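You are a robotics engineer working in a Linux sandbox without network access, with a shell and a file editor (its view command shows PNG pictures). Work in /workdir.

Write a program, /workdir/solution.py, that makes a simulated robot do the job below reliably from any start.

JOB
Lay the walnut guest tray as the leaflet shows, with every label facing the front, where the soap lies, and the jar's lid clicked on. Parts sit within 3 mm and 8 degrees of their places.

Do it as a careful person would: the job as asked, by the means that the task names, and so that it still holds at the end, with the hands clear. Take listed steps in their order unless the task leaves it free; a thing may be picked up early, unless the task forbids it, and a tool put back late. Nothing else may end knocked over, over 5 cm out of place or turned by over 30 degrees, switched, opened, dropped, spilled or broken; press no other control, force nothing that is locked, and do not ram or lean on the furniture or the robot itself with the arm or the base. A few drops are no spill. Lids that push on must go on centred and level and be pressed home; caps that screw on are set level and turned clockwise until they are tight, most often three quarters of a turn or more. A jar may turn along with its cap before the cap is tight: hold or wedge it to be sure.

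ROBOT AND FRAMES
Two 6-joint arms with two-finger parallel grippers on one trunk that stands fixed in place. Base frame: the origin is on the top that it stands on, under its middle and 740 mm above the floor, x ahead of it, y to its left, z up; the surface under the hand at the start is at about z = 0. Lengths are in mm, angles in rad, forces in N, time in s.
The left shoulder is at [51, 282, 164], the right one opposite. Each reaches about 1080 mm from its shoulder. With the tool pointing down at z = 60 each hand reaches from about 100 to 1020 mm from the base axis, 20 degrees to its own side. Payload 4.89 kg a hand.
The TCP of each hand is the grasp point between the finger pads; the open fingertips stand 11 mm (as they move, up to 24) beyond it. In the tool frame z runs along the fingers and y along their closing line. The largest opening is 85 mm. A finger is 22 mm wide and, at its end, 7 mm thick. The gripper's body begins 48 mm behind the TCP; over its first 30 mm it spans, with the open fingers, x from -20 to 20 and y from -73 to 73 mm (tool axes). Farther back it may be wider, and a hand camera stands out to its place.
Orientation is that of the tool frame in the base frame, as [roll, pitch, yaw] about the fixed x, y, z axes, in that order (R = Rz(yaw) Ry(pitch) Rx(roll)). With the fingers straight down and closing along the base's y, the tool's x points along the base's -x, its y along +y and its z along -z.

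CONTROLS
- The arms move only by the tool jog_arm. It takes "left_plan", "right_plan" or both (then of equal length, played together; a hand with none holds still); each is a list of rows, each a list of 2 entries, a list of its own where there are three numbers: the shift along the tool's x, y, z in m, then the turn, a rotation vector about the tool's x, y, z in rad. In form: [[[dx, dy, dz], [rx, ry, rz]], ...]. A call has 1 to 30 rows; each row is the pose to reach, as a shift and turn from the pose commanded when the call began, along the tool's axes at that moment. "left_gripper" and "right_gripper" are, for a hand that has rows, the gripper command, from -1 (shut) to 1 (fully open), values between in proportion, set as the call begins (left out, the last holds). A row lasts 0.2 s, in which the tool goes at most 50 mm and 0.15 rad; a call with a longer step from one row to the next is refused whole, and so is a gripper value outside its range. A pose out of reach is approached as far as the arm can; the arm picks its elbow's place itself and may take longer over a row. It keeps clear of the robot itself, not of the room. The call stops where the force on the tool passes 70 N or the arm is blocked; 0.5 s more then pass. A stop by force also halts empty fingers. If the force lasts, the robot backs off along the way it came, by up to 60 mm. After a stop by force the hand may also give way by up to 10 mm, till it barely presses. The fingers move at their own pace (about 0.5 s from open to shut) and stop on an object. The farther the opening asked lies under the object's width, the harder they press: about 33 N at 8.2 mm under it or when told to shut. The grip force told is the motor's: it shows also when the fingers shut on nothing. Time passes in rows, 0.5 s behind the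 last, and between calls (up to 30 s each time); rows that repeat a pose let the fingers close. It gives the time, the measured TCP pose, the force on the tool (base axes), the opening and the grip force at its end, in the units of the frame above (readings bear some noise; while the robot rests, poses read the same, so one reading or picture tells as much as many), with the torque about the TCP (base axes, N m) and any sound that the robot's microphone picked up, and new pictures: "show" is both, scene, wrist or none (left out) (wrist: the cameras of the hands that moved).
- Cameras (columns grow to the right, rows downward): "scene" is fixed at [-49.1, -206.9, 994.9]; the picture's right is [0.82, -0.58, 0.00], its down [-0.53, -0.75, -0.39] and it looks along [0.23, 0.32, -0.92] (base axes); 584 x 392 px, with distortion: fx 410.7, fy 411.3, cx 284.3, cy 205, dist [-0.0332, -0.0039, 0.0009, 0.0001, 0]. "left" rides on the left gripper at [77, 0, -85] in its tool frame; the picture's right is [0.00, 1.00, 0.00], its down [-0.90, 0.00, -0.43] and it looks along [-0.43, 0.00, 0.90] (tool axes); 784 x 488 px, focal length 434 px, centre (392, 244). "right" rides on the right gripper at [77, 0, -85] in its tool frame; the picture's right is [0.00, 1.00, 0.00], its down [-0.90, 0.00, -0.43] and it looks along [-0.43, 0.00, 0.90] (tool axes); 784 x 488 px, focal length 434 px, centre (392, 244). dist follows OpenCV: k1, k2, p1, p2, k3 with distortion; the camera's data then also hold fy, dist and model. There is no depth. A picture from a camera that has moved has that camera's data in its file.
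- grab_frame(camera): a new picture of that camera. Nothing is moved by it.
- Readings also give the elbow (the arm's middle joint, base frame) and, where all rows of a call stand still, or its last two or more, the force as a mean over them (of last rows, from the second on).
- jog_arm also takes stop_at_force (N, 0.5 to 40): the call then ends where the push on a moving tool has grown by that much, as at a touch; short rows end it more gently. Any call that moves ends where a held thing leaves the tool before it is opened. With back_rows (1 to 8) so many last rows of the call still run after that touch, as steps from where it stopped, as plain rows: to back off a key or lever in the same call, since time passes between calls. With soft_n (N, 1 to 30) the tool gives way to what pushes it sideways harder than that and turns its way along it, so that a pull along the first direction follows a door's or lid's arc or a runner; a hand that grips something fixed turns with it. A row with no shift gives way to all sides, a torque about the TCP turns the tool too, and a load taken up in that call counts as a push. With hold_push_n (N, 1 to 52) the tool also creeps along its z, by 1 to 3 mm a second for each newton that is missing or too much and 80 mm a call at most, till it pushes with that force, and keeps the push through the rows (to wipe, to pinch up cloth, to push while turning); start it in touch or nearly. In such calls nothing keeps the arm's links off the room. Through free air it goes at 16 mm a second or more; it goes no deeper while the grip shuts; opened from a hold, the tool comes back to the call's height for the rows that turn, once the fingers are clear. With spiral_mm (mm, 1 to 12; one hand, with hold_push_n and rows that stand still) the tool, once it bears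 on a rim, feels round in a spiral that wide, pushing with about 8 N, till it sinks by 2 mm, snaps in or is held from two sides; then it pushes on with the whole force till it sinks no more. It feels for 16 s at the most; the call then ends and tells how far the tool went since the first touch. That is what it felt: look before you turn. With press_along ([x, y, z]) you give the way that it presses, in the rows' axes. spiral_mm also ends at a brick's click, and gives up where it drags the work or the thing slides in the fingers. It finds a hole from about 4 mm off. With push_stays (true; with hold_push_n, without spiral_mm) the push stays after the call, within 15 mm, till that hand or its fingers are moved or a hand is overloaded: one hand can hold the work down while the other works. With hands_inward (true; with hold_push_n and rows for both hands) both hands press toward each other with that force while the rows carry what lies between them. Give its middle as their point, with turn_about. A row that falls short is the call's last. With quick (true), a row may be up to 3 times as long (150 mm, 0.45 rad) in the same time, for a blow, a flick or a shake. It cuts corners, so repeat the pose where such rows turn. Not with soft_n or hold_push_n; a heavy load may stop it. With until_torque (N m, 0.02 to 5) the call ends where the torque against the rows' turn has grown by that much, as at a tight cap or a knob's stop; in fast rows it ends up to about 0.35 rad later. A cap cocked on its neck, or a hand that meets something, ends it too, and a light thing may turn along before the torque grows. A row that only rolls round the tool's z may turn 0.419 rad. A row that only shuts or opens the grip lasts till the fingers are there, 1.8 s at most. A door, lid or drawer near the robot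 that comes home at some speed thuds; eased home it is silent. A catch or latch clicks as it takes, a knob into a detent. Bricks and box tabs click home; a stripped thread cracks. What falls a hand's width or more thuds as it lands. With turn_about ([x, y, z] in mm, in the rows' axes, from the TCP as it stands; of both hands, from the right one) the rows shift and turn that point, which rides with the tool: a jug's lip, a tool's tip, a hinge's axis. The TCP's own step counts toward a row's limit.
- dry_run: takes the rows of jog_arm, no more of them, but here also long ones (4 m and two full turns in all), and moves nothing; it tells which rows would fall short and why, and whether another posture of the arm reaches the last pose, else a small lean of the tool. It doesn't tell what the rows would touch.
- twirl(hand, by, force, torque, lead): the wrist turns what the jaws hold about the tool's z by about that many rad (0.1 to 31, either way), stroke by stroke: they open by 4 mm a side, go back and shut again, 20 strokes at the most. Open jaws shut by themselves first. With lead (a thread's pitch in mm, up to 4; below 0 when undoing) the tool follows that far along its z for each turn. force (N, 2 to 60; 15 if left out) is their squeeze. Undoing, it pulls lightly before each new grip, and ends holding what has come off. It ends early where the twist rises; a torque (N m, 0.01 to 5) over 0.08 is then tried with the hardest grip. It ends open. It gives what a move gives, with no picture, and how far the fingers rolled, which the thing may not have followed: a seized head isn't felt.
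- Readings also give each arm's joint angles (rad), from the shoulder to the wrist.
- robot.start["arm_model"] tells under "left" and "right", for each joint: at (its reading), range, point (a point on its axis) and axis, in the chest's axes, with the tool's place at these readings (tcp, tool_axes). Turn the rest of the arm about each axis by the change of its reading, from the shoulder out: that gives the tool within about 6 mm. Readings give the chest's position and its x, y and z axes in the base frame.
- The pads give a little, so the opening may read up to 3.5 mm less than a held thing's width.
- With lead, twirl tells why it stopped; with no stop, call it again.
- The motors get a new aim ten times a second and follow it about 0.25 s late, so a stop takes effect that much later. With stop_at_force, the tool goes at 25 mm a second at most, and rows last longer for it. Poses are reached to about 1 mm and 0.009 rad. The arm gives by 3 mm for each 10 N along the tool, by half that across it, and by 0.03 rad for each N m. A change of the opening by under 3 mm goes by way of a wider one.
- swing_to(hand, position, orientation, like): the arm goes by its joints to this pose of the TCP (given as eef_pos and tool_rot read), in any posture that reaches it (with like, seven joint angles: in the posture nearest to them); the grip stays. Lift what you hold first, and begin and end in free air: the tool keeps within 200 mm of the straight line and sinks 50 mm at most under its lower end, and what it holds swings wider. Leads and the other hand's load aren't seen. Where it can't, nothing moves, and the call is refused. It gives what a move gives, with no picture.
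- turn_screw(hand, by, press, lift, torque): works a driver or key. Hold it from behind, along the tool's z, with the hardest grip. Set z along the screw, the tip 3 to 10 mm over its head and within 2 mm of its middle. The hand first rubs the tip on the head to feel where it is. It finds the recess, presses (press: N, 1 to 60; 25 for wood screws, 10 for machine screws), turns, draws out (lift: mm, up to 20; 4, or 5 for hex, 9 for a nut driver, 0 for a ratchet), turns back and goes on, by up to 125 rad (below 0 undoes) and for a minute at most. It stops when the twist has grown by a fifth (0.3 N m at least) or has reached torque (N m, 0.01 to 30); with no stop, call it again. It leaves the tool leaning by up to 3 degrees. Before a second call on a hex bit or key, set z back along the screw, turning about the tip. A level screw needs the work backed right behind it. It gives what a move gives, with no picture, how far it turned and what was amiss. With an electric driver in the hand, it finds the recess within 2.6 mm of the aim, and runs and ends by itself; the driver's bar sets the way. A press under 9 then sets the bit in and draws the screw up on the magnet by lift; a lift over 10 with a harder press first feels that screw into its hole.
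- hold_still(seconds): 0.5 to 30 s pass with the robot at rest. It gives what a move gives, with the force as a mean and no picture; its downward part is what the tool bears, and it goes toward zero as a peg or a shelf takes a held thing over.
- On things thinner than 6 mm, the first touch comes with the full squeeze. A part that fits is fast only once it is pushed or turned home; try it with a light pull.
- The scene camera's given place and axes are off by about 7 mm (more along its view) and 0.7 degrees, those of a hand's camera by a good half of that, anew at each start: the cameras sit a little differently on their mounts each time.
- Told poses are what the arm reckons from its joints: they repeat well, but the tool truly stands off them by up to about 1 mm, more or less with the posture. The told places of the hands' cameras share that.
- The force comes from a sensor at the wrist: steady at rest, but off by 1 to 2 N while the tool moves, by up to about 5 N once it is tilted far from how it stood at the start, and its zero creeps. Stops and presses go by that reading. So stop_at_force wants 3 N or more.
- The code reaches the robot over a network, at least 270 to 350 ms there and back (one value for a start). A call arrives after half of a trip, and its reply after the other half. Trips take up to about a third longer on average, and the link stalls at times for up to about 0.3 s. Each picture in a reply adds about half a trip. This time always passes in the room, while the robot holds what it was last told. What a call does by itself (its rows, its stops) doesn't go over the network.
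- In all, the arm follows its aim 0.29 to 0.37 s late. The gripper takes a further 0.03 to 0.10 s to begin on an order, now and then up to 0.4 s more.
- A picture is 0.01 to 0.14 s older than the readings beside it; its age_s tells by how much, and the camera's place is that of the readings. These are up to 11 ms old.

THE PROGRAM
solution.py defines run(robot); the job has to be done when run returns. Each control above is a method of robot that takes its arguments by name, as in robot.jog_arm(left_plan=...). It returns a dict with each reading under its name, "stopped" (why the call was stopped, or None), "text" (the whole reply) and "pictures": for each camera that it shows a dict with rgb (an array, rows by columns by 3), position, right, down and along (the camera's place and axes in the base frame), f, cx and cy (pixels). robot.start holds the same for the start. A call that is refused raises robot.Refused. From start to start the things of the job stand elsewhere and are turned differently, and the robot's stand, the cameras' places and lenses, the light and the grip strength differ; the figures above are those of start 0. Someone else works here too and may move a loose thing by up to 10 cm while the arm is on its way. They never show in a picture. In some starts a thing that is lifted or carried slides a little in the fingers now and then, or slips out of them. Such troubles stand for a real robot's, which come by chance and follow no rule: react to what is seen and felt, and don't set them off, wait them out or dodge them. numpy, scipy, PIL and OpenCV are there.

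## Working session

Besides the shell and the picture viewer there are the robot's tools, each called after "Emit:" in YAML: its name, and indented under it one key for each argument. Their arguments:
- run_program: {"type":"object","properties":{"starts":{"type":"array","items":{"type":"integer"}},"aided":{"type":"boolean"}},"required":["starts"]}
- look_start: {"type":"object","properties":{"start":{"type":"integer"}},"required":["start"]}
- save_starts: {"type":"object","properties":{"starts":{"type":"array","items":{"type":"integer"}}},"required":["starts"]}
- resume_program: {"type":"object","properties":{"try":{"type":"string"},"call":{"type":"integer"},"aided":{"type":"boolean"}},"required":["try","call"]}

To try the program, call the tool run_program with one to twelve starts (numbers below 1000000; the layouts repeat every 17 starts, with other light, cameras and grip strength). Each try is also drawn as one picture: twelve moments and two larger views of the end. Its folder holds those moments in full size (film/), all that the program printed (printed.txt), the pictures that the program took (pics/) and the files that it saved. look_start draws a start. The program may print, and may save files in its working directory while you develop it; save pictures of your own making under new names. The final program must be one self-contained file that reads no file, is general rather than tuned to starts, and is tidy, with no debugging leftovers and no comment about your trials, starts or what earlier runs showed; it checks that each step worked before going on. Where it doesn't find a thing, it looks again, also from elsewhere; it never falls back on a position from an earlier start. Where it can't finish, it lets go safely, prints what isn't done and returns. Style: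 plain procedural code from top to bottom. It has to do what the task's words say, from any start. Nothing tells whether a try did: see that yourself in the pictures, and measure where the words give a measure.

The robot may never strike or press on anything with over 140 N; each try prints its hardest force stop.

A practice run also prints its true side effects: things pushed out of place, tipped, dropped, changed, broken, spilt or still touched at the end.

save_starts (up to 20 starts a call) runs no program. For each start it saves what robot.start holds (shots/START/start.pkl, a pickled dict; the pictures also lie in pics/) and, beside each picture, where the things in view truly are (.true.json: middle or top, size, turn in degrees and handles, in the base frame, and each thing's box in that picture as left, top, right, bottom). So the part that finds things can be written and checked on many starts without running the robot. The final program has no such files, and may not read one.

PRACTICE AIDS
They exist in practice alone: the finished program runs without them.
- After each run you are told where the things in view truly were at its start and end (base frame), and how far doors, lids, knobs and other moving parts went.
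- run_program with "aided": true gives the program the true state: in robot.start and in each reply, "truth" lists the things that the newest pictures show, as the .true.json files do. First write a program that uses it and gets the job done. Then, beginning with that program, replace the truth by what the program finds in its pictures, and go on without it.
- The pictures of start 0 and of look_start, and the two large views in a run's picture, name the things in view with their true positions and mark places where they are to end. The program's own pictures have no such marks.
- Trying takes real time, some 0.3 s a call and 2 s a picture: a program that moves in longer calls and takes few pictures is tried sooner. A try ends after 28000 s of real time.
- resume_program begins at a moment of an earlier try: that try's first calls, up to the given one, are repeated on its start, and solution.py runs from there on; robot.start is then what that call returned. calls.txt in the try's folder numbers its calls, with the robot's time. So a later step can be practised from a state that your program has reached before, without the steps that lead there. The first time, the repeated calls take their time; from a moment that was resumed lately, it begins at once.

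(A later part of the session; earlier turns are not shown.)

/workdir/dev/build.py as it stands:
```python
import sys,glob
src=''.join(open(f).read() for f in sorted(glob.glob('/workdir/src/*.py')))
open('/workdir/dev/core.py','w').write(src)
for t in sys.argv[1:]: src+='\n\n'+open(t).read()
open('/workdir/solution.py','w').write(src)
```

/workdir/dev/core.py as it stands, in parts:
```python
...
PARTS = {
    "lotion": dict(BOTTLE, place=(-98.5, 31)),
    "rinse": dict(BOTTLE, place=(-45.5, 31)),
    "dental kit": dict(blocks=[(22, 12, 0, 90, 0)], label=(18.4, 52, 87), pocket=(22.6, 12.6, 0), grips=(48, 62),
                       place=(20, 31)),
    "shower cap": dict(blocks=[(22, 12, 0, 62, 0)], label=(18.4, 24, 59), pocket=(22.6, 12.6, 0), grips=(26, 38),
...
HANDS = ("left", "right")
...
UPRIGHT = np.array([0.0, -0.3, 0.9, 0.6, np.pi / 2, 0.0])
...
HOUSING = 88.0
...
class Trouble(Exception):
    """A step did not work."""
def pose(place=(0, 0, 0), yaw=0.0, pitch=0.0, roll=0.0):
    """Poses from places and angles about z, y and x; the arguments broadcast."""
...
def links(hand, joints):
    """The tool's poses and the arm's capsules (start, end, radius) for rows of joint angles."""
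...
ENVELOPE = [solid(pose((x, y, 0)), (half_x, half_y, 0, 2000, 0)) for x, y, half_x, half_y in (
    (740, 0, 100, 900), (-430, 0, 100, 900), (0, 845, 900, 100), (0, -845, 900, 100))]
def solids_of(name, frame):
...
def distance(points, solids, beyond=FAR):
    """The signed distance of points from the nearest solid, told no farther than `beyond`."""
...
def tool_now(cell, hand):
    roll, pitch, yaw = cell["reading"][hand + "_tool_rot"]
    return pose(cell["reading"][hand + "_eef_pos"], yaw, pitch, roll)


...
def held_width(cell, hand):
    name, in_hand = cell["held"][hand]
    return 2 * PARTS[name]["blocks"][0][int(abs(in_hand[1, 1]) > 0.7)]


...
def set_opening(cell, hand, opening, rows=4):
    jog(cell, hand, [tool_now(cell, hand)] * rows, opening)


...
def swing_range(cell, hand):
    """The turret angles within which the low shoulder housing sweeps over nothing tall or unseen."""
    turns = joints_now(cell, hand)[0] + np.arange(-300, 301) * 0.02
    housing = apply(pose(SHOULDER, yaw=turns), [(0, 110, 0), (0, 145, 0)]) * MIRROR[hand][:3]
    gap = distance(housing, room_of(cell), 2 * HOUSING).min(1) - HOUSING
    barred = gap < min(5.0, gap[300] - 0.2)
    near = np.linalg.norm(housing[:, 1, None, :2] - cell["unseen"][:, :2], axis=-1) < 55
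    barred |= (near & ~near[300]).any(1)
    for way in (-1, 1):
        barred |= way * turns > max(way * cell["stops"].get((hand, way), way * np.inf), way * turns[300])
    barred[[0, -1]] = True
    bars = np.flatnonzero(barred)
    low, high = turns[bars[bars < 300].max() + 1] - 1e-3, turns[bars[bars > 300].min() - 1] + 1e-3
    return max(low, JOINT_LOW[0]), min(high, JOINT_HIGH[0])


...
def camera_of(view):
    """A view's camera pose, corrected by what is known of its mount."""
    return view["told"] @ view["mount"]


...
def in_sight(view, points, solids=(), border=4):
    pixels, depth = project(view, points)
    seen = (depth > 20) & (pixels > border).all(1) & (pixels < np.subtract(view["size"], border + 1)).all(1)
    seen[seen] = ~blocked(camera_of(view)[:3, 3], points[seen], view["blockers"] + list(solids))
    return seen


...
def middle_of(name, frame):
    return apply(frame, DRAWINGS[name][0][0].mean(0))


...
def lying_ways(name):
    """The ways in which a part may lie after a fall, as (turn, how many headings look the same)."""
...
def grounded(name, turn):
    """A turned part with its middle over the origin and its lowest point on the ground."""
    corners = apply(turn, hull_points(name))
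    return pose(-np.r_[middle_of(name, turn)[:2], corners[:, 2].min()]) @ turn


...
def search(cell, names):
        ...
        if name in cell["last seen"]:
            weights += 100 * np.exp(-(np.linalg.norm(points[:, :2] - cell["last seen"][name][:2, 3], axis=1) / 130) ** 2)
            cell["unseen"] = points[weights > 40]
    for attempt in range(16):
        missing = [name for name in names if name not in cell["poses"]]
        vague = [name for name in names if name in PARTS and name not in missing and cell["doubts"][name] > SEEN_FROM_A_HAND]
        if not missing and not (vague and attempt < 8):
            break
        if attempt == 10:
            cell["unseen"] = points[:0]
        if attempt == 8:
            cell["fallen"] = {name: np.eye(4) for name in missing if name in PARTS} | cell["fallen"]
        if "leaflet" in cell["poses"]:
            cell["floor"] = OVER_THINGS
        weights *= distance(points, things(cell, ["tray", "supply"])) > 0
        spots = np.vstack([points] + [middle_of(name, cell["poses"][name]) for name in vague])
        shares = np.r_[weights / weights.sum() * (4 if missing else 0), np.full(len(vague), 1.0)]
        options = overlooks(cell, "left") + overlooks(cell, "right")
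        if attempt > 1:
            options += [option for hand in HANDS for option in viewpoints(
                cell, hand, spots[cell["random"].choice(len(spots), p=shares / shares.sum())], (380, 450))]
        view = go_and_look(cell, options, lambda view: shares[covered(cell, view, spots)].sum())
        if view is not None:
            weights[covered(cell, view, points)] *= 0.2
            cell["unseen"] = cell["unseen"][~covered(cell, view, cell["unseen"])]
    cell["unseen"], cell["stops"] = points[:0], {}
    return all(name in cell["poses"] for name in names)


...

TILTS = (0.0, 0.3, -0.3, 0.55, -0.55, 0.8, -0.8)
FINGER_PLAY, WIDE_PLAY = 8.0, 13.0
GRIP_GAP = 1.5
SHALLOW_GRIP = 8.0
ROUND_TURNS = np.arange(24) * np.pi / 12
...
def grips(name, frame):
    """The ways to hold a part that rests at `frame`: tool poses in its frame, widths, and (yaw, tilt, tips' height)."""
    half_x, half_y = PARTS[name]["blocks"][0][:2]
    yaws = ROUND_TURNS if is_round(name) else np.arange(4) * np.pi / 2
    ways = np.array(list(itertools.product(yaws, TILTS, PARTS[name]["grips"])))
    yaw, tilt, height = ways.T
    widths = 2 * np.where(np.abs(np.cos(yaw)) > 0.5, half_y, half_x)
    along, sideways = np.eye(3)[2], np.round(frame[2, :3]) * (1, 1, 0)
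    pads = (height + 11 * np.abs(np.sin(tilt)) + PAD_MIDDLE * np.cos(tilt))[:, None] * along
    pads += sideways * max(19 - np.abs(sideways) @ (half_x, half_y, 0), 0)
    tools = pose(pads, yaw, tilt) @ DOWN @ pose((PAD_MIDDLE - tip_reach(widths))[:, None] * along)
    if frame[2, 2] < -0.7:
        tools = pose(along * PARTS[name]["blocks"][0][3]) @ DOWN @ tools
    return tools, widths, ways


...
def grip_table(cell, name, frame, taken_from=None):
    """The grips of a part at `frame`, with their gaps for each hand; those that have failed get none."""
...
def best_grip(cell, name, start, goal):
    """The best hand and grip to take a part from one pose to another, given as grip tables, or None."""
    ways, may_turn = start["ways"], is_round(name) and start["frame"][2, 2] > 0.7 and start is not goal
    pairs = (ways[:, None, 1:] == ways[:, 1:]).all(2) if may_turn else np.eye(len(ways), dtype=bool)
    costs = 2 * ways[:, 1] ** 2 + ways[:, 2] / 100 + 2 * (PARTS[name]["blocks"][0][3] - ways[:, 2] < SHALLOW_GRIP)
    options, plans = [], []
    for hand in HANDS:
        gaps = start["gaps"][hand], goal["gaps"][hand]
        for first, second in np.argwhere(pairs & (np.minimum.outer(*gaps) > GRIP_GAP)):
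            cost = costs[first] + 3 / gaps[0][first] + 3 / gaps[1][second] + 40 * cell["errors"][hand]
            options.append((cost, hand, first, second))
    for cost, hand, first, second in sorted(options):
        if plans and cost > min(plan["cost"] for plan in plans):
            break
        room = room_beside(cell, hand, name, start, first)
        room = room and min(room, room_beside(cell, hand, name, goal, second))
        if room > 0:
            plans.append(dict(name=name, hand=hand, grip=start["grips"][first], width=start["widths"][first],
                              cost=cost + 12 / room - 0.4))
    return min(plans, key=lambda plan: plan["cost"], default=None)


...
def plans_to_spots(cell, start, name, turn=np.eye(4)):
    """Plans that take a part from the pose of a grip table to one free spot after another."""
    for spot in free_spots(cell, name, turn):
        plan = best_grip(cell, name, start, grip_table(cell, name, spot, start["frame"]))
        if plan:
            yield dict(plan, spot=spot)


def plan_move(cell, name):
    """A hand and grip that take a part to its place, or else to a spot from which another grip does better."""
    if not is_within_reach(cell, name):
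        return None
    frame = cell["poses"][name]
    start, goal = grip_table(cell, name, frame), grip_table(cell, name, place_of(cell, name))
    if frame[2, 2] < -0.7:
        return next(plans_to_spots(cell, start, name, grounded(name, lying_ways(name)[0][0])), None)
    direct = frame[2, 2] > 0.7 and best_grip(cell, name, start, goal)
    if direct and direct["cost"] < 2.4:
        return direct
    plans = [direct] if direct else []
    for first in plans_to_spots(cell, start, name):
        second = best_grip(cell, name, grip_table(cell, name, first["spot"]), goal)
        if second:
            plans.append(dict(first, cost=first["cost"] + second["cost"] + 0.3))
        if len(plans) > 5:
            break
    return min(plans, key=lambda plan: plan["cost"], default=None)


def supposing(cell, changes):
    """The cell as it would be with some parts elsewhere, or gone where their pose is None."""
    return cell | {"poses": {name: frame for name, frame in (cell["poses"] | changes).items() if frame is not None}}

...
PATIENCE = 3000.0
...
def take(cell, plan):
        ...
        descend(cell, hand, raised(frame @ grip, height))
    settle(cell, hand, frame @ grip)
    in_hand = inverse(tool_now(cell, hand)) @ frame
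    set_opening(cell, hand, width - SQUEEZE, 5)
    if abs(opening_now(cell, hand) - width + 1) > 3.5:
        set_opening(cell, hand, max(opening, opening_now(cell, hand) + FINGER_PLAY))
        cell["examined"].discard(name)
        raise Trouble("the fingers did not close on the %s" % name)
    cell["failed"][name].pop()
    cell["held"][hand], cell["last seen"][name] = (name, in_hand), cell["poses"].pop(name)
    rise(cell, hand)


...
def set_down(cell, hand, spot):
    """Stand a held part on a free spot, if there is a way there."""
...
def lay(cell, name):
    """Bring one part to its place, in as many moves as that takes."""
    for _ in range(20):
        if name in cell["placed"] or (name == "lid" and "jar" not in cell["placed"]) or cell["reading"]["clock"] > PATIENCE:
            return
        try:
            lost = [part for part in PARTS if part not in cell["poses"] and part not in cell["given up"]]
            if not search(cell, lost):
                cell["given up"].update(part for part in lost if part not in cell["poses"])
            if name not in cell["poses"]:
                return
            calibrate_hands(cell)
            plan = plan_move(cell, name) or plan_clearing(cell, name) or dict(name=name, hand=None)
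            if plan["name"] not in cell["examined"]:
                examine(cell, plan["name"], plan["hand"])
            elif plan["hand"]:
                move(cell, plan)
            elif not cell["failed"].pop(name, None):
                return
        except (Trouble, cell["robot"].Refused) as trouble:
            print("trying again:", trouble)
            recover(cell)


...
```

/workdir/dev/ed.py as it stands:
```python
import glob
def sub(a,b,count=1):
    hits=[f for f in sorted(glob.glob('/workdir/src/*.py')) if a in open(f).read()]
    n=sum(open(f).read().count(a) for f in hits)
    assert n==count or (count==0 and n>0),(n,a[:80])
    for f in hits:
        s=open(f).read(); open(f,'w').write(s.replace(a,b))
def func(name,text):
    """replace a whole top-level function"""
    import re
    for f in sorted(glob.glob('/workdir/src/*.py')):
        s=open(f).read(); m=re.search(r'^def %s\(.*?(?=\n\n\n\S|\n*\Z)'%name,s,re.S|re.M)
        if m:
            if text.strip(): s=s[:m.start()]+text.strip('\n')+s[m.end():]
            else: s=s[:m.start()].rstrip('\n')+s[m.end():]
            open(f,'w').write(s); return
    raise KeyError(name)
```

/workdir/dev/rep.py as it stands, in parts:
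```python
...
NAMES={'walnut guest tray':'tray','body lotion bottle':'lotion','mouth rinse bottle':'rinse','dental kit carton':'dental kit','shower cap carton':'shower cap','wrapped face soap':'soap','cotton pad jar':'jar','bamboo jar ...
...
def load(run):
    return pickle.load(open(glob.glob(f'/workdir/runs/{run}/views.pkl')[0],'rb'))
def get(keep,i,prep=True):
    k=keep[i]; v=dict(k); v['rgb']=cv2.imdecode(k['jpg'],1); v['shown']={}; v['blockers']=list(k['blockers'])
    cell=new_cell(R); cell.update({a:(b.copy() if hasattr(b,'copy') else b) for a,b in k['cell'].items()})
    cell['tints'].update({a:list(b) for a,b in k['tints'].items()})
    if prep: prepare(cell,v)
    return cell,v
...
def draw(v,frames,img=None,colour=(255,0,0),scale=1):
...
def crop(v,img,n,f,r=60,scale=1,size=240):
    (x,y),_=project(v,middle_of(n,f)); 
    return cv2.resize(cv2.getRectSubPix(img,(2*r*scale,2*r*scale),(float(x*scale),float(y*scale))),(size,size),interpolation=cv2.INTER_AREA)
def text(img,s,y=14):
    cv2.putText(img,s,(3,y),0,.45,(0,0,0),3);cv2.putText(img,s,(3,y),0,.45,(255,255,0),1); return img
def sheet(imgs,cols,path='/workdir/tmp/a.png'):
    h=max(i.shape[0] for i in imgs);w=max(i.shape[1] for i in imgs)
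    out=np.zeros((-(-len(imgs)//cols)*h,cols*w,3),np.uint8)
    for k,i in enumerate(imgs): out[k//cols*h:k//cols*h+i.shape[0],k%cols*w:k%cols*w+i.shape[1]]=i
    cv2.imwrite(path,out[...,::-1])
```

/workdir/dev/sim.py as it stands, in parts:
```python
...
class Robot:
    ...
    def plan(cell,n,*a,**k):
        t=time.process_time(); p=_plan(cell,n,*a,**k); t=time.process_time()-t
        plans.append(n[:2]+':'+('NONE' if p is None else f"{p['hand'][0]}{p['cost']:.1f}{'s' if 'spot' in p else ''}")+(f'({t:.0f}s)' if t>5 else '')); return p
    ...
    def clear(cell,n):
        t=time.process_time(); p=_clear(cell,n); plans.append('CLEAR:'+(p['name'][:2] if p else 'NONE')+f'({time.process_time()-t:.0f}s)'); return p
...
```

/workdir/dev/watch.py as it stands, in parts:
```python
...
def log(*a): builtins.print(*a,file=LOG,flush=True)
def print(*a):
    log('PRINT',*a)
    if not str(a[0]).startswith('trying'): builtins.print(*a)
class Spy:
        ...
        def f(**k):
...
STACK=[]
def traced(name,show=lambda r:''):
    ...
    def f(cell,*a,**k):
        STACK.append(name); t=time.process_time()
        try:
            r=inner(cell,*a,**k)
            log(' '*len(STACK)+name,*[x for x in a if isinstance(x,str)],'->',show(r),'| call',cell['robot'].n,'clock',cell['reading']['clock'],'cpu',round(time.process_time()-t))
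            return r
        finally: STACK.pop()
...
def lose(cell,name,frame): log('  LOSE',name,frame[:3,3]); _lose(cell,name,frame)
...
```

View /workdir/tmp/a.png

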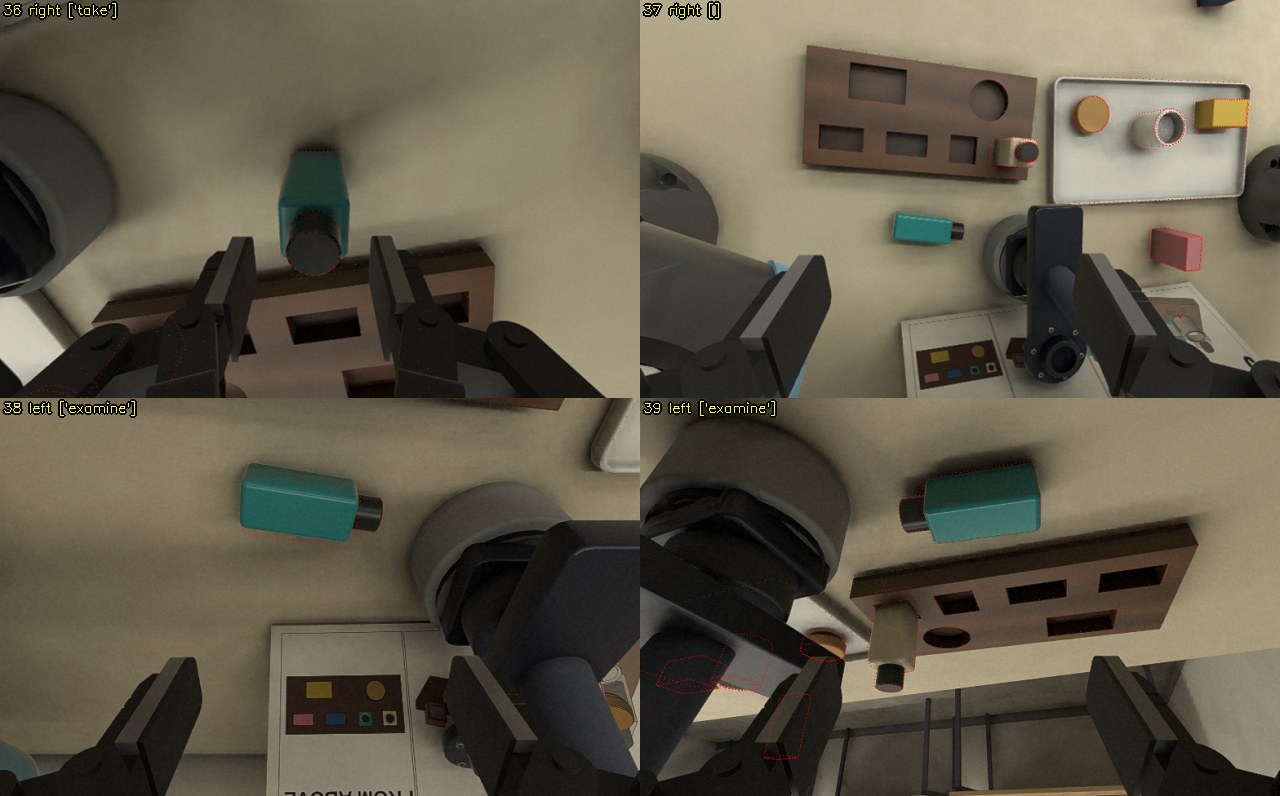

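```bash
cd /workdir && python - <<'E'
import sys; sys.path.insert(0,'dev')
from ed import *
func('room_of','''def widened(cell, name):
    """A thing's solids, the wider the more its pose is in doubt."""
    return [(frame, half + max(cell["doubts"][name] - 2, 0) * np.sqrt(1.0001 - frame[2, :3] ** 2), corner, swell)
            for frame, half, corner, swell in solids_of(name, cell["poses"][name])]


def room_of(cell, without=()):
    """The solids that an arm keeps clear of."""
    return ENVELOPE + [shape for name in cell["poses"] if name not in without for shape in widened(cell, name)]
''')
sub('''    gap = distance(housing, room_of(cell), 2 * HOUSING).min(1) - HOUSING
    barred = gap < min(5.0, gap[300] - 0.2)
    near = np.linalg.norm(housing[:, 1, None, :2] - cell["unseen"][:, :2], axis=-1) < 55
    barred |= (near & ~near[300]).any(1)
''','''    near = np.linalg.norm(housing[:, 1, None, :2] - cell["unseen"][:, :2], axis=-1) < 55
    barred = (near & ~near[300]).any(1)
    for name, frame in cell["poses"].items():
        apart = np.linalg.norm(housing[:, 1, :2] - frame[:2, 3], axis=1)
        barred |= (distance(housing, widened(cell, name), 2 * HOUSING).min(1) < HOUSING + 5) & (apart < apart[300])
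''')
sub('''    cell["unseen"], cell["stops"] = points[:0], {}
    return all(''','''    cell["unseen"] = points[:0]
    return all(''')
sub('''        if attempt == 10:
            cell["unseen"] = points[:0]
''','''        if attempt == 10:
            cell["unseen"], cell["stops"] = points[:0], {}
''')
sub('''    cell["failed"][name].pop()
''','''    cell["failed"][name].pop()
    cell["stops"].clear()
''')
sub('''            elif not cell["failed"].pop(name, None):
                return
''','''            elif cell["failed"].pop(name, None) or cell["stops"]:
                cell["stops"].clear()
            else:
                return
''')
# lying parts
sub('''TILTS = (0.0, 0.3, -0.3, 0.55, -0.55, 0.8, -0.8)
''','''TILTS = (0.0, 0.3, -0.3, 0.55, -0.55, 0.8, -0.8)
TILTS_IF_LYING = (0.8, -0.8, 1.05, -1.05, 1.3, -1.3, np.pi / 2, -np.pi / 2, 1.85, -1.85, 2.1, -2.1)
ON_ITS_SIDES = pose(pitch=np.array([1, -1, 0, 0]) * np.pi / 2, roll=np.array([0, 0, 1, -1]) * np.pi / 2)
''')
sub('''    ways = np.array(list(itertools.product(yaws, TILTS, PARTS[name]["grips"])))
''','''    ways = np.array(list(itertools.product(yaws, TILTS if abs(frame[2, 2]) > 0.7 else TILTS + TILTS_IF_LYING[2:], PARTS[name]["grips"])))
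''')
sub('''    costs = 2 * ways[:, 1] ** 2 + ways[:, 2] / 100 + 2 * (PARTS[name]["blocks"][0][3] - ways[:, 2] < SHALLOW_GRIP)
''','''    leans = [np.arccos(np.minimum(-(table["frame"] @ table["grips"])[:, 2, 2], 1)) for table in (start, goal)]
    costs = leans[0] ** 2 + leans[1] ** 2 + ways[:, 2] / 100 + 2 * (PARTS[name]["blocks"][0][3] - ways[:, 2] < SHALLOW_GRIP)
''')
sub('''    if frame[2, 2] < -0.7:
        return next(plans_to_spots(cell, start, name, grounded(name, lying_ways(name)[0][0])), None)
''','')
sub('''        if len(plans) > 5:
            break
    return min(plans, key=lambda plan: plan["cost"], default=None)
''','''        if len(plans) > 5:
            break
    if not plans and frame[2, 2] < 0.7:
        side = grounded(name, ON_ITS_SIDES[np.argmax(ON_ITS_SIDES[:, 2, :3] @ frame[2, :3])])
        plans = itertools.islice((plan for plan in plans_to_spots(cell, start, name, side)
                                  if any(plans_to_spots(cell, grip_table(cell, name, plan["spot"]), name))), 3)
    return min(plans, key=lambda plan: plan["cost"], default=None)
''')
sub('''TILTS_IF_LYING = (0.8, -0.8, 1.05''','''TILTS_IF_LYING = TILTS + (1.05''')
sub('''    ways = np.array(list(itertools.product(yaws, TILTS if abs(frame[2, 2]) > 0.7 else TILTS + TILTS_IF_LYING[2:], PARTS[name]["grips"])))
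''','''    tilts = TILTS if abs(frame[2, 2]) > 0.7 else TILTS_IF_LYING
    ways = np.array(list(itertools.product(yaws, tilts, PARTS[name]["grips"])))
''')
E
python dev/build.py dev/watch.py; grep -h -B2 -A3 "slipped" runs/0[12]*/log.txt | grep -E "LOSE|LYING|\+" | cut -c1-110 | head -40
cat > tmp/t4.py <<'E'
import sys; sys.path.insert(0,'/workdir/dev')
from rep import *
import time
keep=load('026_start131')
cell,v=get(keep,40,False)
cell['stood']=[f[:2,3] for f in keep[20]['cell']['poses'].values()]; cell['unseen']=cell['unseen'][:0]; cell['floor']=100
cell['reading']={}
for h in HANDS:
    t=links(h,UPRIGHT-(0.5,0,0,0,0,0))[0][0]; cell['reading'][h+'_eef_pos']=t[:3,3]; cell['reading'][h+'_tool_rot']=Rotation.from_matrix(t[:3,:3]).as_euler('xyz')
t=time.time(); p=plan_move(cell,'rinse'); print(p,time.time()-t)
E
python tmp/t4.py
```

```text
  LOSE lotion [-18.97 264.44 114.93]
      view 101  r [] susolo +lotion[  1. 267.   0.]
  LOSE soap [351.81 106.9  138.73]
      view 59  l [] letrsusolija +soap[348. 213.   0.]
  LOSE rinse [370.36 242.45 116.6 ]
      view 42  l [] surideshsoli +rinse[370. 243.   0.]
  LOSE lid [123.22 -75.61 161.61]
      view 134  l [] trsuli +lid[147. -30.   0.]
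  LOSE rinse [ 76.92 136.16 117.  ]
      view 37  r [] trsurishsolija +rinse[ 45. 158.  15.]LYING
  LOSE shower cap [ 212.   -157.54  117.62]
      view 52  l [] trsushsolija +shower cap[ 246. -225.   22.]LYING
  LOSE soap [345.06 185.3   36.53]
      view 76  r [] susoja +soap[343. 184.   0.]
{'name': 'rinse', 'hand': 'left', 'grip': array([[-0.  ,  1.  , -0.  ,  0.  ],
       [ 0.  , -0.  , -1.  , 20.17],
       [-1.  ,  0.  , -0.  , 47.  ],
       [ 0.  ,  0.  ,  0.  ,  1.  ]]), 'width': np.int64(30), 'cost': np.float64(1.048186589795105), 'spot': array([[ -0.5 ,  -0.  ,   0.87,   1.42],
       [  0.87,  -0.  ,   0.5 , 123.5 ],
       [  0.  ,   1.  ,   0.  ,  15.  ],
       [  0.  ,   0.  ,   0.  ,   1.  ]])} 20.89527463912964
```

```bash
cd /workdir && cat dev/watch.py > dev/drop.py; cat >> dev/drop.py <<'E'
CAP=1300; PATIENCE=5000
_jog=jog; DROP={}
traced('carry',lambda r:r is not None)
def jog(cell,hand,tools,opening=None,**o):
    if not DROP:
        r=DROP['r']=np.random.default_rng(int(abs(cell['robot'].start['pictures']['scene']['position'][0])*1000))
        DROP['todo']=['jar','lid']+list(r.choice(list(PARTS)[:5],2,replace=False))
    r=DROP['r']; held=cell['held'][hand]
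    if held and STACK[-1:]==['carry'] and held[0] in DROP['todo'] and len(tools)>=7 and not o:
        DROP['todo'].remove(held[0]); k=int(r.integers(1,len(tools)-5)); w=held_width(cell,hand)
        _jog(cell,hand,tools[:k]); cell['held'][hand]=None
        _jog(cell,hand,tools[k:k+4],w+6); f=tool_now(cell,hand)@held[1]
        set_opening(cell,hand,w-9); log('  DROPPED',held[0],f[:3,3]); lose(cell,held[0],f)
        raise Trouble('the %s slipped out of the fingers'%held[0])
    return _jog(cell,hand,tools,opening,**o)
E
python dev/build.py dev/drop.py
```

```text
(no output)
```

Emit:
run_program:
  starts: [147,148,138,139,140,141]
  aided: true

```text
start 147: the program ran to its end; ended at 2893 s after 1078 calls; force stops 0; side effects: gt jar was dropped, not set down; gt rinse was dropped, not set down; gt soap was dropped, not set down; picture: runs/027_start147/film.png
truly, at the start (base frame, mm): walnut guest tray middle [150.0, -143.0, 11.0], turned -85.0 degrees; body lotion bottle middle [87.0, 98.0, 41.0], turned -6.0 degrees; mouth rinse bottle middle [258.0, -30.0, 41.0], turned 164.0 degrees; dental kit carton middle [-7.0, 298.0, 45.0], turned 38.0 degrees; shower cap carton middle [272.0, 370.0, 31.0], turned 31.0 degrees; wrapped face soap middle [212.0, 243.0, 19.0], turned -88.0 degrees; cotton pad jar middle [217.0, 145.0, 27.0], turned -173.0 degrees; bamboo jar lid middle [212.0, 71.0, 13.0], turned 37.0 degrees; guest tray leaflet middle [478.0, -62.0, 133.0], turned -81.0 degrees
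truly, at the end (base frame, mm): walnut guest tray middle [150.0, -143.0, 11.0], turned -85.0 degrees; body lotion bottle middle [173.0, -43.0, 47.0], turned -85.0 degrees; mouth rinse bottle middle [177.0, -95.0, 47.0], turned -84.0 degrees; dental kit carton middle [183.0, -160.0, 51.0], turned -85.0 degrees; shower cap carton middle [188.0, -229.0, 37.0], turned -85.0 degrees; wrapped face soap middle [124.0, -200.0, 21.0], turned -85.0 degrees; cotton pad jar middle [117.0, -74.0, 29.0], turned 70.0 degrees; bamboo jar lid middle [181.0, 1.0, 19.0], turned 12.0 degrees
Not done: the lid is not in its place; the lid is not clicked on

start 148: the program ran to its end; ended at 2333 s after 763 calls; force stops 0; side effects: none; picture: runs/027_start148/film.png
truly, at the start (base frame, mm): walnut guest tray middle [168.0, 119.0, 11.0], turned 84.0 degrees; body lotion bottle middle [90.0, -117.0, 45.0], turned 2.0 degrees; mouth rinse bottle middle [43.0, 164.0, 41.0], turned -16.0 degrees; dental kit carton middle [334.0, -273.0, 45.0], turned -83.0 degrees; shower cap carton middle [-3.0, -211.0, 31.0], turned 0.0 degrees; wrapped face soap middle [176.0, -285.0, 19.0], turned 90.0 degrees; cotton pad jar middle [155.0, -177.0, 27.0], turned 87.0 degrees; bamboo jar lid middle [174.0, -90.0, 13.0], turned 90.0 degrees
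truly, at the end (base frame, mm): walnut guest tray middle [165.0, 119.0, 11.0], turned 84.0 degrees; body lotion bottle middle [124.0, 24.0, 47.0], turned 85.0 degrees; mouth rinse bottle middle [130.0, 77.0, 47.0], turned 84.0 degrees; dental kit carton middle [137.0, 142.0, 51.0], turned 84.0 degrees; shower cap carton middle [143.0, 211.0, 37.0], turned 84.0 degrees; wrapped face soap middle [201.0, 170.0, 21.0], turned 84.0 degrees; cotton pad jar middle [196.0, -62.0, 35.0], turned 126.0 degrees; bamboo jar lid middle [169.0, -93.0, 13.0], turned 85.0 degrees
solution.py:1459: RuntimeWarning: invalid value encountered in arccos
  leans = [np.arccos(np.minimum(-(table["frame"] @ table["grips"])[:, 2, 2], 1)) for table in (start, goal)]
Not done: the jar is not in its place; the lid is not in its place; the lid is not clicked on

start 138: the program ran to its end; ended at 1221 s after 508 calls; force stops 0; side effects: none; picture: runs/027_start138/film.png
truly, at the start (base frame, mm): walnut guest tray middle [191.0, -200.0, 11.0], turned -93.0 degrees; body lotion bottle middle [288.0, 246.0, 41.0], turned 55.0 degrees; mouth rinse bottle middle [212.0, 77.0, 45.0], turned -12.0 degrees; dental kit carton middle [379.0, 384.0, 45.0], turned -52.0 degrees; shower cap carton middle [126.0, 7.0, 31.0], turned 164.0 degrees; wrapped face soap middle [153.0, 267.0, 19.0], turned -102.0 degrees; cotton pad jar middle [134.0, 164.0, 27.0], turned -102.0 degrees; bamboo jar lid middle [101.0, 93.0, 13.0], turned -151.0 degrees; guest tray leaflet middle [491.0, -28.0, 133.0], turned -88.0 degrees
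truly, at the end (base frame, mm): walnut guest tray middle [192.0, -199.0, 11.0], turned -93.0 degrees; body lotion bottle middle [229.0, -103.0, 47.0], turned -94.0 degrees; mouth rinse bottle middle [226.0, -155.0, 47.0], turned -93.0 degrees; dental kit carton middle [222.0, -221.0, 51.0], turned -93.0 degrees; shower cap carton middle [219.0, -290.0, 37.0], turned -93.0 degrees; wrapped face soap middle [158.0, -252.0, 21.0], turned 86.0 degrees; cotton pad jar middle [168.0, -126.0, 29.0], turned -110.0 degrees; bamboo jar lid middle [168.0, -126.0, 55.0], turned 18.0 degrees
The guest tray is laid.

start 139: the program ran to its end; ended at 1329 s after 484 calls; force stops 0; side effects: gt jar was dropped, not set down; gt lotion was dropped, not set down; picture: runs/027_start139/film.png
truly, at the start (base frame, mm): walnut guest tray middle [167.0, -161.0, 11.0], turned -92.0 degrees; body lotion bottle middle [-20.0, 264.0, 41.0], turned -84.0 degrees; mouth rinse bottle middle [369.0, 212.0, 41.0], turned 126.0 degrees; shower cap carton middle [330.0, 334.0, 31.0], turned -89.0 degrees; wrapped face soap middle [141.0, 260.0, 19.0], turned -107.0 degrees; cotton pad jar middle [125.0, 176.0, 27.0], turned -90.0 degrees; bamboo jar lid middle [126.0, 86.0, 13.0], turned -90.0 degrees; guest tray leaflet middle [408.0, -105.0, 133.0], turned -107.0 degrees
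truly, at the end (base frame, mm): walnut guest tray middle [167.0, -161.0, 11.0], turned -92.0 degrees; body lotion bottle middle [202.0, -65.0, 47.0], turned -93.0 degrees; mouth rinse bottle middle [201.0, -118.0, 47.0], turned -92.0 degrees; dental kit carton middle [197.0, -183.0, 51.0], turned -93.0 degrees; shower cap carton middle [195.0, -252.0, 37.0], turned -92.0 degrees; wrapped face soap middle [135.0, -215.0, 21.0], turned -92.0 degrees; cotton pad jar middle [171.0, 123.0, 27.0], turned 122.0 degrees; bamboo jar lid middle [103.0, 122.0, 14.0], turned -94.0 degrees
Not done: the jar is not in its place; the lid is not in its place; the lid is not clicked on

start 140: the program ran to its end; ended at 1526 s after 538 calls; force stops 0; side effects: gt jar was dropped, not set down; gt soap was dropped, not set down; gt rinse was dropped, not set down; picture: runs/027_start140/film.png
truly, at the start (base frame, mm): walnut guest tray middle [135.0, -176.0, 11.0], turned -79.0 degrees; body lotion bottle middle [298.0, 137.0, 41.0], turned 16.0 degrees; mouth rinse bottle middle [301.0, -141.0, 41.0], turned -173.0 degrees; dental kit carton middle [-31.0, 111.0, 45.0], turned -120.0 degrees; shower cap carton middle [282.0, 21.0, 31.0], turned 6.0 degrees; wrapped face soap middle [122.0, 199.0, 19.0], turned -53.0 degrees; cotton pad jar middle [125.0, 103.0, 27.0], turned 0.0 degrees; bamboo jar lid middle [126.0, 40.0, 13.0], turned -90.0 degrees; guest tray leaflet middle [470.0, 25.0, 133.0], turned -81.0 degrees
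truly, at the end (base frame, mm): walnut guest tray middle [135.0, -175.0, 11.0], turned -78.0 degrees; body lotion bottle middle [146.0, -73.0, 47.0], turned -78.0 degrees; mouth rinse bottle middle [156.0, -124.0, 47.0], turned -78.0 degrees; dental kit carton middle [169.0, -188.0, 51.0], turned -78.0 degrees; shower cap carton middle [183.0, -256.0, 37.0], turned -79.0 degrees; wrapped face soap middle [116.0, -236.0, 21.0], turned -78.0 degrees; cotton pad jar middle [95.0, -27.0, 31.0], turned 108.0 degrees; bamboo jar lid middle [126.0, 40.0, 13.0], turned -90.0 degrees
Not done: the jar is not in its place; the lid is not in its place; the lid is not clicked on

start 141: the program ran to its end; ended at 1565 s after 593 calls; force stops 0; side effects: none; picture: runs/027_start141/film.png
truly, at the start (base frame, mm): walnut guest tray middle [135.0, -121.0, 11.0], turned -97.0 degrees; body lotion bottle middle [283.0, 259.0, 41.0], turned 156.0 degrees; dental kit carton middle [169.0, 97.0, 49.0], turned -112.0 degrees; shower cap carton middle [264.0, 80.0, 31.0], turned 150.0 degrees; wrapped face soap middle [98.0, 249.0, 19.0], turned 37.0 degrees; cotton pad jar middle [110.0, 180.0, 27.0], turned -84.0 degrees; bamboo jar lid middle [105.0, 65.0, 13.0], turned 141.0 degrees; guest tray leaflet middle [496.0, 3.0, 133.0], turned -90.0 degrees
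truly, at the end (base frame, mm): walnut guest tray middle [136.0, -120.0, 11.0], turned -97.0 degrees; body lotion bottle middle [178.0, -26.0, 47.0], turned -97.0 degrees; mouth rinse bottle middle [172.0, -79.0, 47.0], turned -97.0 degrees; dental kit carton middle [163.0, -143.0, 51.0], turned -97.0 degrees; shower cap carton middle [155.0, -213.0, 37.0], turned -98.0 degrees; wrapped face soap middle [99.0, -171.0, 21.0], turned -97.0 degrees; cotton pad jar middle [106.0, 286.0, 27.0], turned -71.0 degrees; bamboo jar lid middle [123.0, 75.0, 13.0], turned 146.0 degrees
while recovering: the soap slipped out of the fingers
Not done: the jar is not in its place; the lid is not in its place; the lid is not clicked on
```

```bash
cd /workdir && cat > dev/dig2.sh <<'E'
#!/bin/bash
for d in /workdir/runs/$1; do
echo "== $(basename $d): $(grep -c ' view ' $d/log.txt) views, $(grep -c SPIRAL $d/log.txt) spirals, $(tail -1 $d/calls.txt | cut -d' ' -f1-3)"
sed -n '/survey ->/,$p;/leant/p' $d/log.txt | grep -E "PRINT|LOSE|ERR|UNSEEN|LYING|DROPPED| \+[a-z]|out of reach|Error|inplace.*False|set_down.*False|plan_move.*None|^  ! " | grep -v -E "it sank and bears|heard: snap'\]|guest tray is laid|where the push|touch|slipped out|heard: thud'\]|ERR (supply|leaflet)" | sed 's/^ *//; s/PRINT trying again: /> /' | awk '/^DROPPED/{print; skip=1; next} /^LOSE/&&skip{skip=0; next} {print}' | uniq | cut -c1-${2:-130} | head -${3:-22}
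done
E
chmod +x dev/dig2.sh; dev/dig2.sh "027_*"
```

```text
== 027_start138: 110 views, 3 spirals, 508 1220.8 s
DROPPED lotion [309.38 162.63 138.6 ]
view 24  l [] surideshsoliloja +lotion[300. 217.   0.]
DROPPED soap [328.04 316.92 117.3 ]
view 62  r [] susoja +soap[278. 387.   0.]
DROPPED jar [158.05 110.17 131.6 ]
view 78  r [] letrsulija +jar[138. 158.   4.]
DROPPED lid [139.    -2.58 142.35]
view 92  l [] lesuli +lid[111.  74.   4.]
== 027_start139: 112 views, 0 spirals, 484 1328.4 s
plan_move lotion -> None | call 50 clock 141.6 cpu 0
plan_move lotion -> None | call 58 clock 167.2 cpu 0
DROPPED dental kit [404.44 224.19 242.64]
view 18  l [] surideshsolija +dental kit[357. 273.  12.]LYING
DROPPED lotion [181.07  40.05 139.4 ]
view 24  r [] trsushsoliloja +lotion[134. 126.   4.]
DROPPED jar [151.83 -36.56 131.2 ]
PRINT Not done: the jar is not in its place; the lid is not in its place; the lid is not clicked on
== 027_start140: 123 views, 0 spirals, 538 1525.6 s
DROPPED rinse [ 252.53 -141.46  116.7 ]
view 27  l [] letrsurideshsolija +rinse[ 298. -144.   15.]LYING
DROPPED soap [219.65  92.71 130.8 ]
view 57  r [] trsusolija +soap[183. 138.   4.]
DROPPED jar [106.69 -64.5  129.3 ]
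view 69  r [] trsulija +jar[ 95. -32.   0.]
LOSE jar [ 94.57 -31.88   0.  ]
view 77  l ['examine'] trja +jar[ 92. -30.   0.]
LOSE jar [ 92.03 -30.01   0.  ]
> the jar is nowhere to be seen
PRINT Not done: the jar is not in its place; the lid is not in its place; the lid is not clicked on
== 027_start141: 136 views, 1 spirals, 593 1564.7 s
DROPPED lotion [263.8  188.53 135.51]
view 35  r [] lesurideshliloja +lotion[275. 221.   0.]
> the lotion has slid too far in the fingers
! 219 609.4 ["left hand out of reach, approached as far as the arm can: row 2 (row 2: the arm would meet the robot's body; short b
! 220 610.8 ["left hand out of reach, approached as far as the arm can: row 1 (row 1: the arm would meet the robot's body; short b
! 221 612.0 ["left hand out of reach, approached as far as the arm can: row 1 (row 1: the arm would meet the robot's body; short b
! 222 613.3 ["left hand out of reach, approached as far as the arm can: row 1 (row 1: the arm would meet the robot's body; short b
! 223 614.5 ["left hand out of reach, approached as far as the arm can: row 1 (row 1: the arm would meet the robot's body; short b
LOSE rinse [297.93 -56.83 116.4 ]
view 57  r [] lesurideshsolija +rinse[299. -57.   0.]
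view 59  r ['examine'] trrish MOVED rinse[8. 2. 0.] ERR rinse 5/2
DROPPED dental kit [176.63 -93.24 131.6 ]
view 72  r [] trsudeshsolija +dental kit[189.  21.  26.]LYING
> there is no clear way to the place of the soap
view 100  r ['set_down'] li held[ 0.  0. -0.]UNSEEN
! 475 1236.7 ['stopped in row 1 (right hand): the held thing left the tool; the commanded pose is now the measured one']
LOSE soap [299.93 -55.   115.9 ]
view 101  r [] letrsolija +soap[300. -56.   0.]
DROPPED jar [123.83   7.27 127.3 ]
view 121  r [] suja +jar[ 84. 279.  26.]LYING
plan_move jar -> None | call 575 clock 1505.2 cpu 0
plan_move jar -> None | call 581 clock 1523.7 cpu 0
== 027_start147: 262 views, 0 spirals, 1078 2892.7 s
DROPPED rinse [238.61 -43.43 118.1 ]
view 31  r [] trsuridesolija +rinse[261. -55.  15.]LYING
! 240 632.5 ['heard: thud', 'stopped in row 10 (right hand): the held thing left the tool; the commanded pose is now the measured 
LOSE dental kit [115.64 168.04 144.12]
view 54  r [] deshsoja +dental kit[-58. 207.  22.]LYING
view 55  l ['calibrate'] li MOVED lid[3. 9. 0.] ERR lid 10/5
view 56  l ['calibrate'] trli MOVED lid[ 5. -9. -0.] ERR tray 6/2
DROPPED soap [253.96  19.72 156.49]
view 85  l [] letrsusolija +soap[282. 147.   4.]
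LOSE soap [ 15.5  214.73 115.9 ]
view 94  l [] susolija +soap[ 34. 192.   0.]
DROPPED jar [193.32  91.16 129.79]
view 106  r [] letrsulija +jar[203. 120.   4.]
DROPPED lid [137.45 -54.12 147.25]
view 132  r [] suli +lid[176.  -2.   0.]
LOSE lid [176.23  -1.61   0.  ]
> the lid is nowhere to be seen
view 156  r [] suli +lid[181.  -1.   0.]
LOSE lid [180.9   -0.64   0.  ]
view 164  r ['examine'] li +lid[181.   0.   0.]
LOSE lid [180.9    0.03   0.  ]
> the lid is nowhere to be seen
== 027_start148: 179 views, 2 spirals, 763 2332.5 s
DROPPED lotion [112.34 -55.98 121.9 ]
view 20  r [] trsurishsoliloja +lotion[  95. -100.    4.]
> the lotion has been moved
DROPPED shower cap [   8.62 -185.8   167.67]
view 52  l [] letrsushsolija +shower cap[ -16. -295.   22.]LYING
DROPPED jar [189.66 -16.9  127.1 ]
view 88  r [] suja +jar[206. -51.   4.]
LOSE jar [206.15 -50.65   4.  ]
LOSE lid [174.54 -89.36   4.  ]
view 98  r ['examine'] lesuli +lid[167. -94.   4.]
LOSE lid [167.08 -94.41   4.  ]
> the jar is nowhere to be seen
view 112  r [] lesuja +jar[203. -57.   4.]
view 113  r [] suli +lid[171. -92.   4.]
LOSE jar [202.64 -57.04   4.  ]
> the jar is nowhere to be seen
view 132  r [] trsulija +jar[203. -51.   4.]
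LOSE jar [202.68 -50.82   4.  ]
> the jar is nowhere to be seen
PRINT Not done: the jar is not in its place; the lid is not in its place; the lid is not clicked on
```

```bash
cd /workdir && cat > tmp/t5.py <<'E'
import sys; sys.path.insert(0,'/workdir/dev')
from rep import *
imgs=[]
for spec in sys.argv[1:]:
    run,name,ids=spec.split(':'); keep=load(run); last=None; ids=eval(ids); got=0
    for i in range(len(keep)):
        t=[t for t in keep[i]['truth'] or [] if NAMES.get(t['name'])==name]
        last=t[0] if t else last
        if i not in ids or got>=3: continue
        cell,v=get(keep,i,False); c=np.array(last['centre'])
        if not in_sight(v,c[None],border=30)[0]: continue
        d=np.linalg.norm(camera_of(v)[:3,3]-c)
        if len(ids)>4 and d>400: continue
        got+=1
        if got==1: print(run,name,{k:x for k,x in last.items() if k not in('name','box')})
        img=draw(v,{name:cell['poses'].get(name)},scale=2)
        imgs.append(text(crop(v,img,name,pose(c-middle_of(name,np.eye(4))),int(434*60/d),2,210),f'{run[-3:]} {i}'))
sheet(imgs,6)
E
python tmp/t5.py "027_start139:jar:range(85,112)" "027_start140:jar:range(69,100)" "027_start141:jar:range(121,130)" "027_start147:lid:range(132,180)" "027_start148:jar:range(88,140)" "027_start138:soap:range(62,72)"; sed -n '/DROPPED soap/,/DROPPED jar/p' runs/027_start138/log.txt | cut -c1-150 | head -24
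```

```text
027_start140 jar {'centre': [95.0, -27.0, 31.0], 'size': [45.0, 45.0, 46.0], 'yaw': 108.0, 'tilt': 32, 'foot_top_z': [-4.0, 65.0]}
027_start141 jar {'centre': [106.0, 286.0, 27.0], 'size': [45.0, 45.0, 46.0], 'yaw': -71.0, 'tilt': 90, 'foot_top_z': [-1.0, 55.0]}
027_start147 lid {'centre': [181.0, 1.0, 19.0], 'size': [45.0, 45.0, 17.0], 'yaw': 12.0, 'tilt': 51, 'foot_top_z': [-7.0, 44.0]}
027_start148 jar {'centre': [196.0, -62.0, 35.0], 'size': [45.0, 45.0, 46.0], 'yaw': 126.0, 'tilt': 39, 'foot_top_z': [0.0, 69.0]}
027_start138 soap {'centre': [277.0, 386.0, 15.0], 'size': [58.0, 36.0, 30.0], 'yaw': -178.0, 'tilt': 180, 'foot_top_z': [0.0, 30.0]}
  DROPPED soap [328.04 316.92 117.3 ]
  LOSE soap [328.04 316.92 117.3 ]
PRINT trying again: the soap slipped out of the fingers
 recover ->  | call 288 clock 700.8 cpu 0
      view 62  r [] susoja +soap[278. 387.   0.]
 plan_move soap -> ('soap', 'right', 2.12, 'tilt', 0.0, array([390., 320.,   0.])) | call 291 clock 707.1 cpu 2
      view 63  r ['examine'] so
      view 64  r ['examine'] so
 examine soap right ->  | call 298 clock 727.6 cpu 3
 plan_move soap -> ('soap', 'right', 2.12, 'tilt', 0.0, array([390., 320.,   0.])) | call 298 clock 727.6 cpu 2
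      view 65  r ['take'] so
      view 66  r ['take'] so
 take ->  | call 312 clock 760.6 cpu 1
  carry right -> True | call 314 clock 769.7 cpu 0
      view 67  r ['set_down'] so held[ 0.2  1.2 -0.1]
      view 68  r ['set_down'] so
 set_down right -> True | call 322 clock 784.2 cpu 0
 plan_move soap -> ('soap', 'left', 1.15, 'tilt', 0.0, '') | call 322 clock 784.2 cpu 1
      view 69  l ['take'] so
      view 70  l ['take'] so
 take ->  | call 338 clock 819.3 cpu 1
  carry left -> True | call 342 clock 837.6 cpu 1
      view 71  l ['put_in_place'] sotr held[ 0.7  0.2 -0.3]
      view 72  l ['put_in_place'] so held[-0.1  0.   0.9]
```

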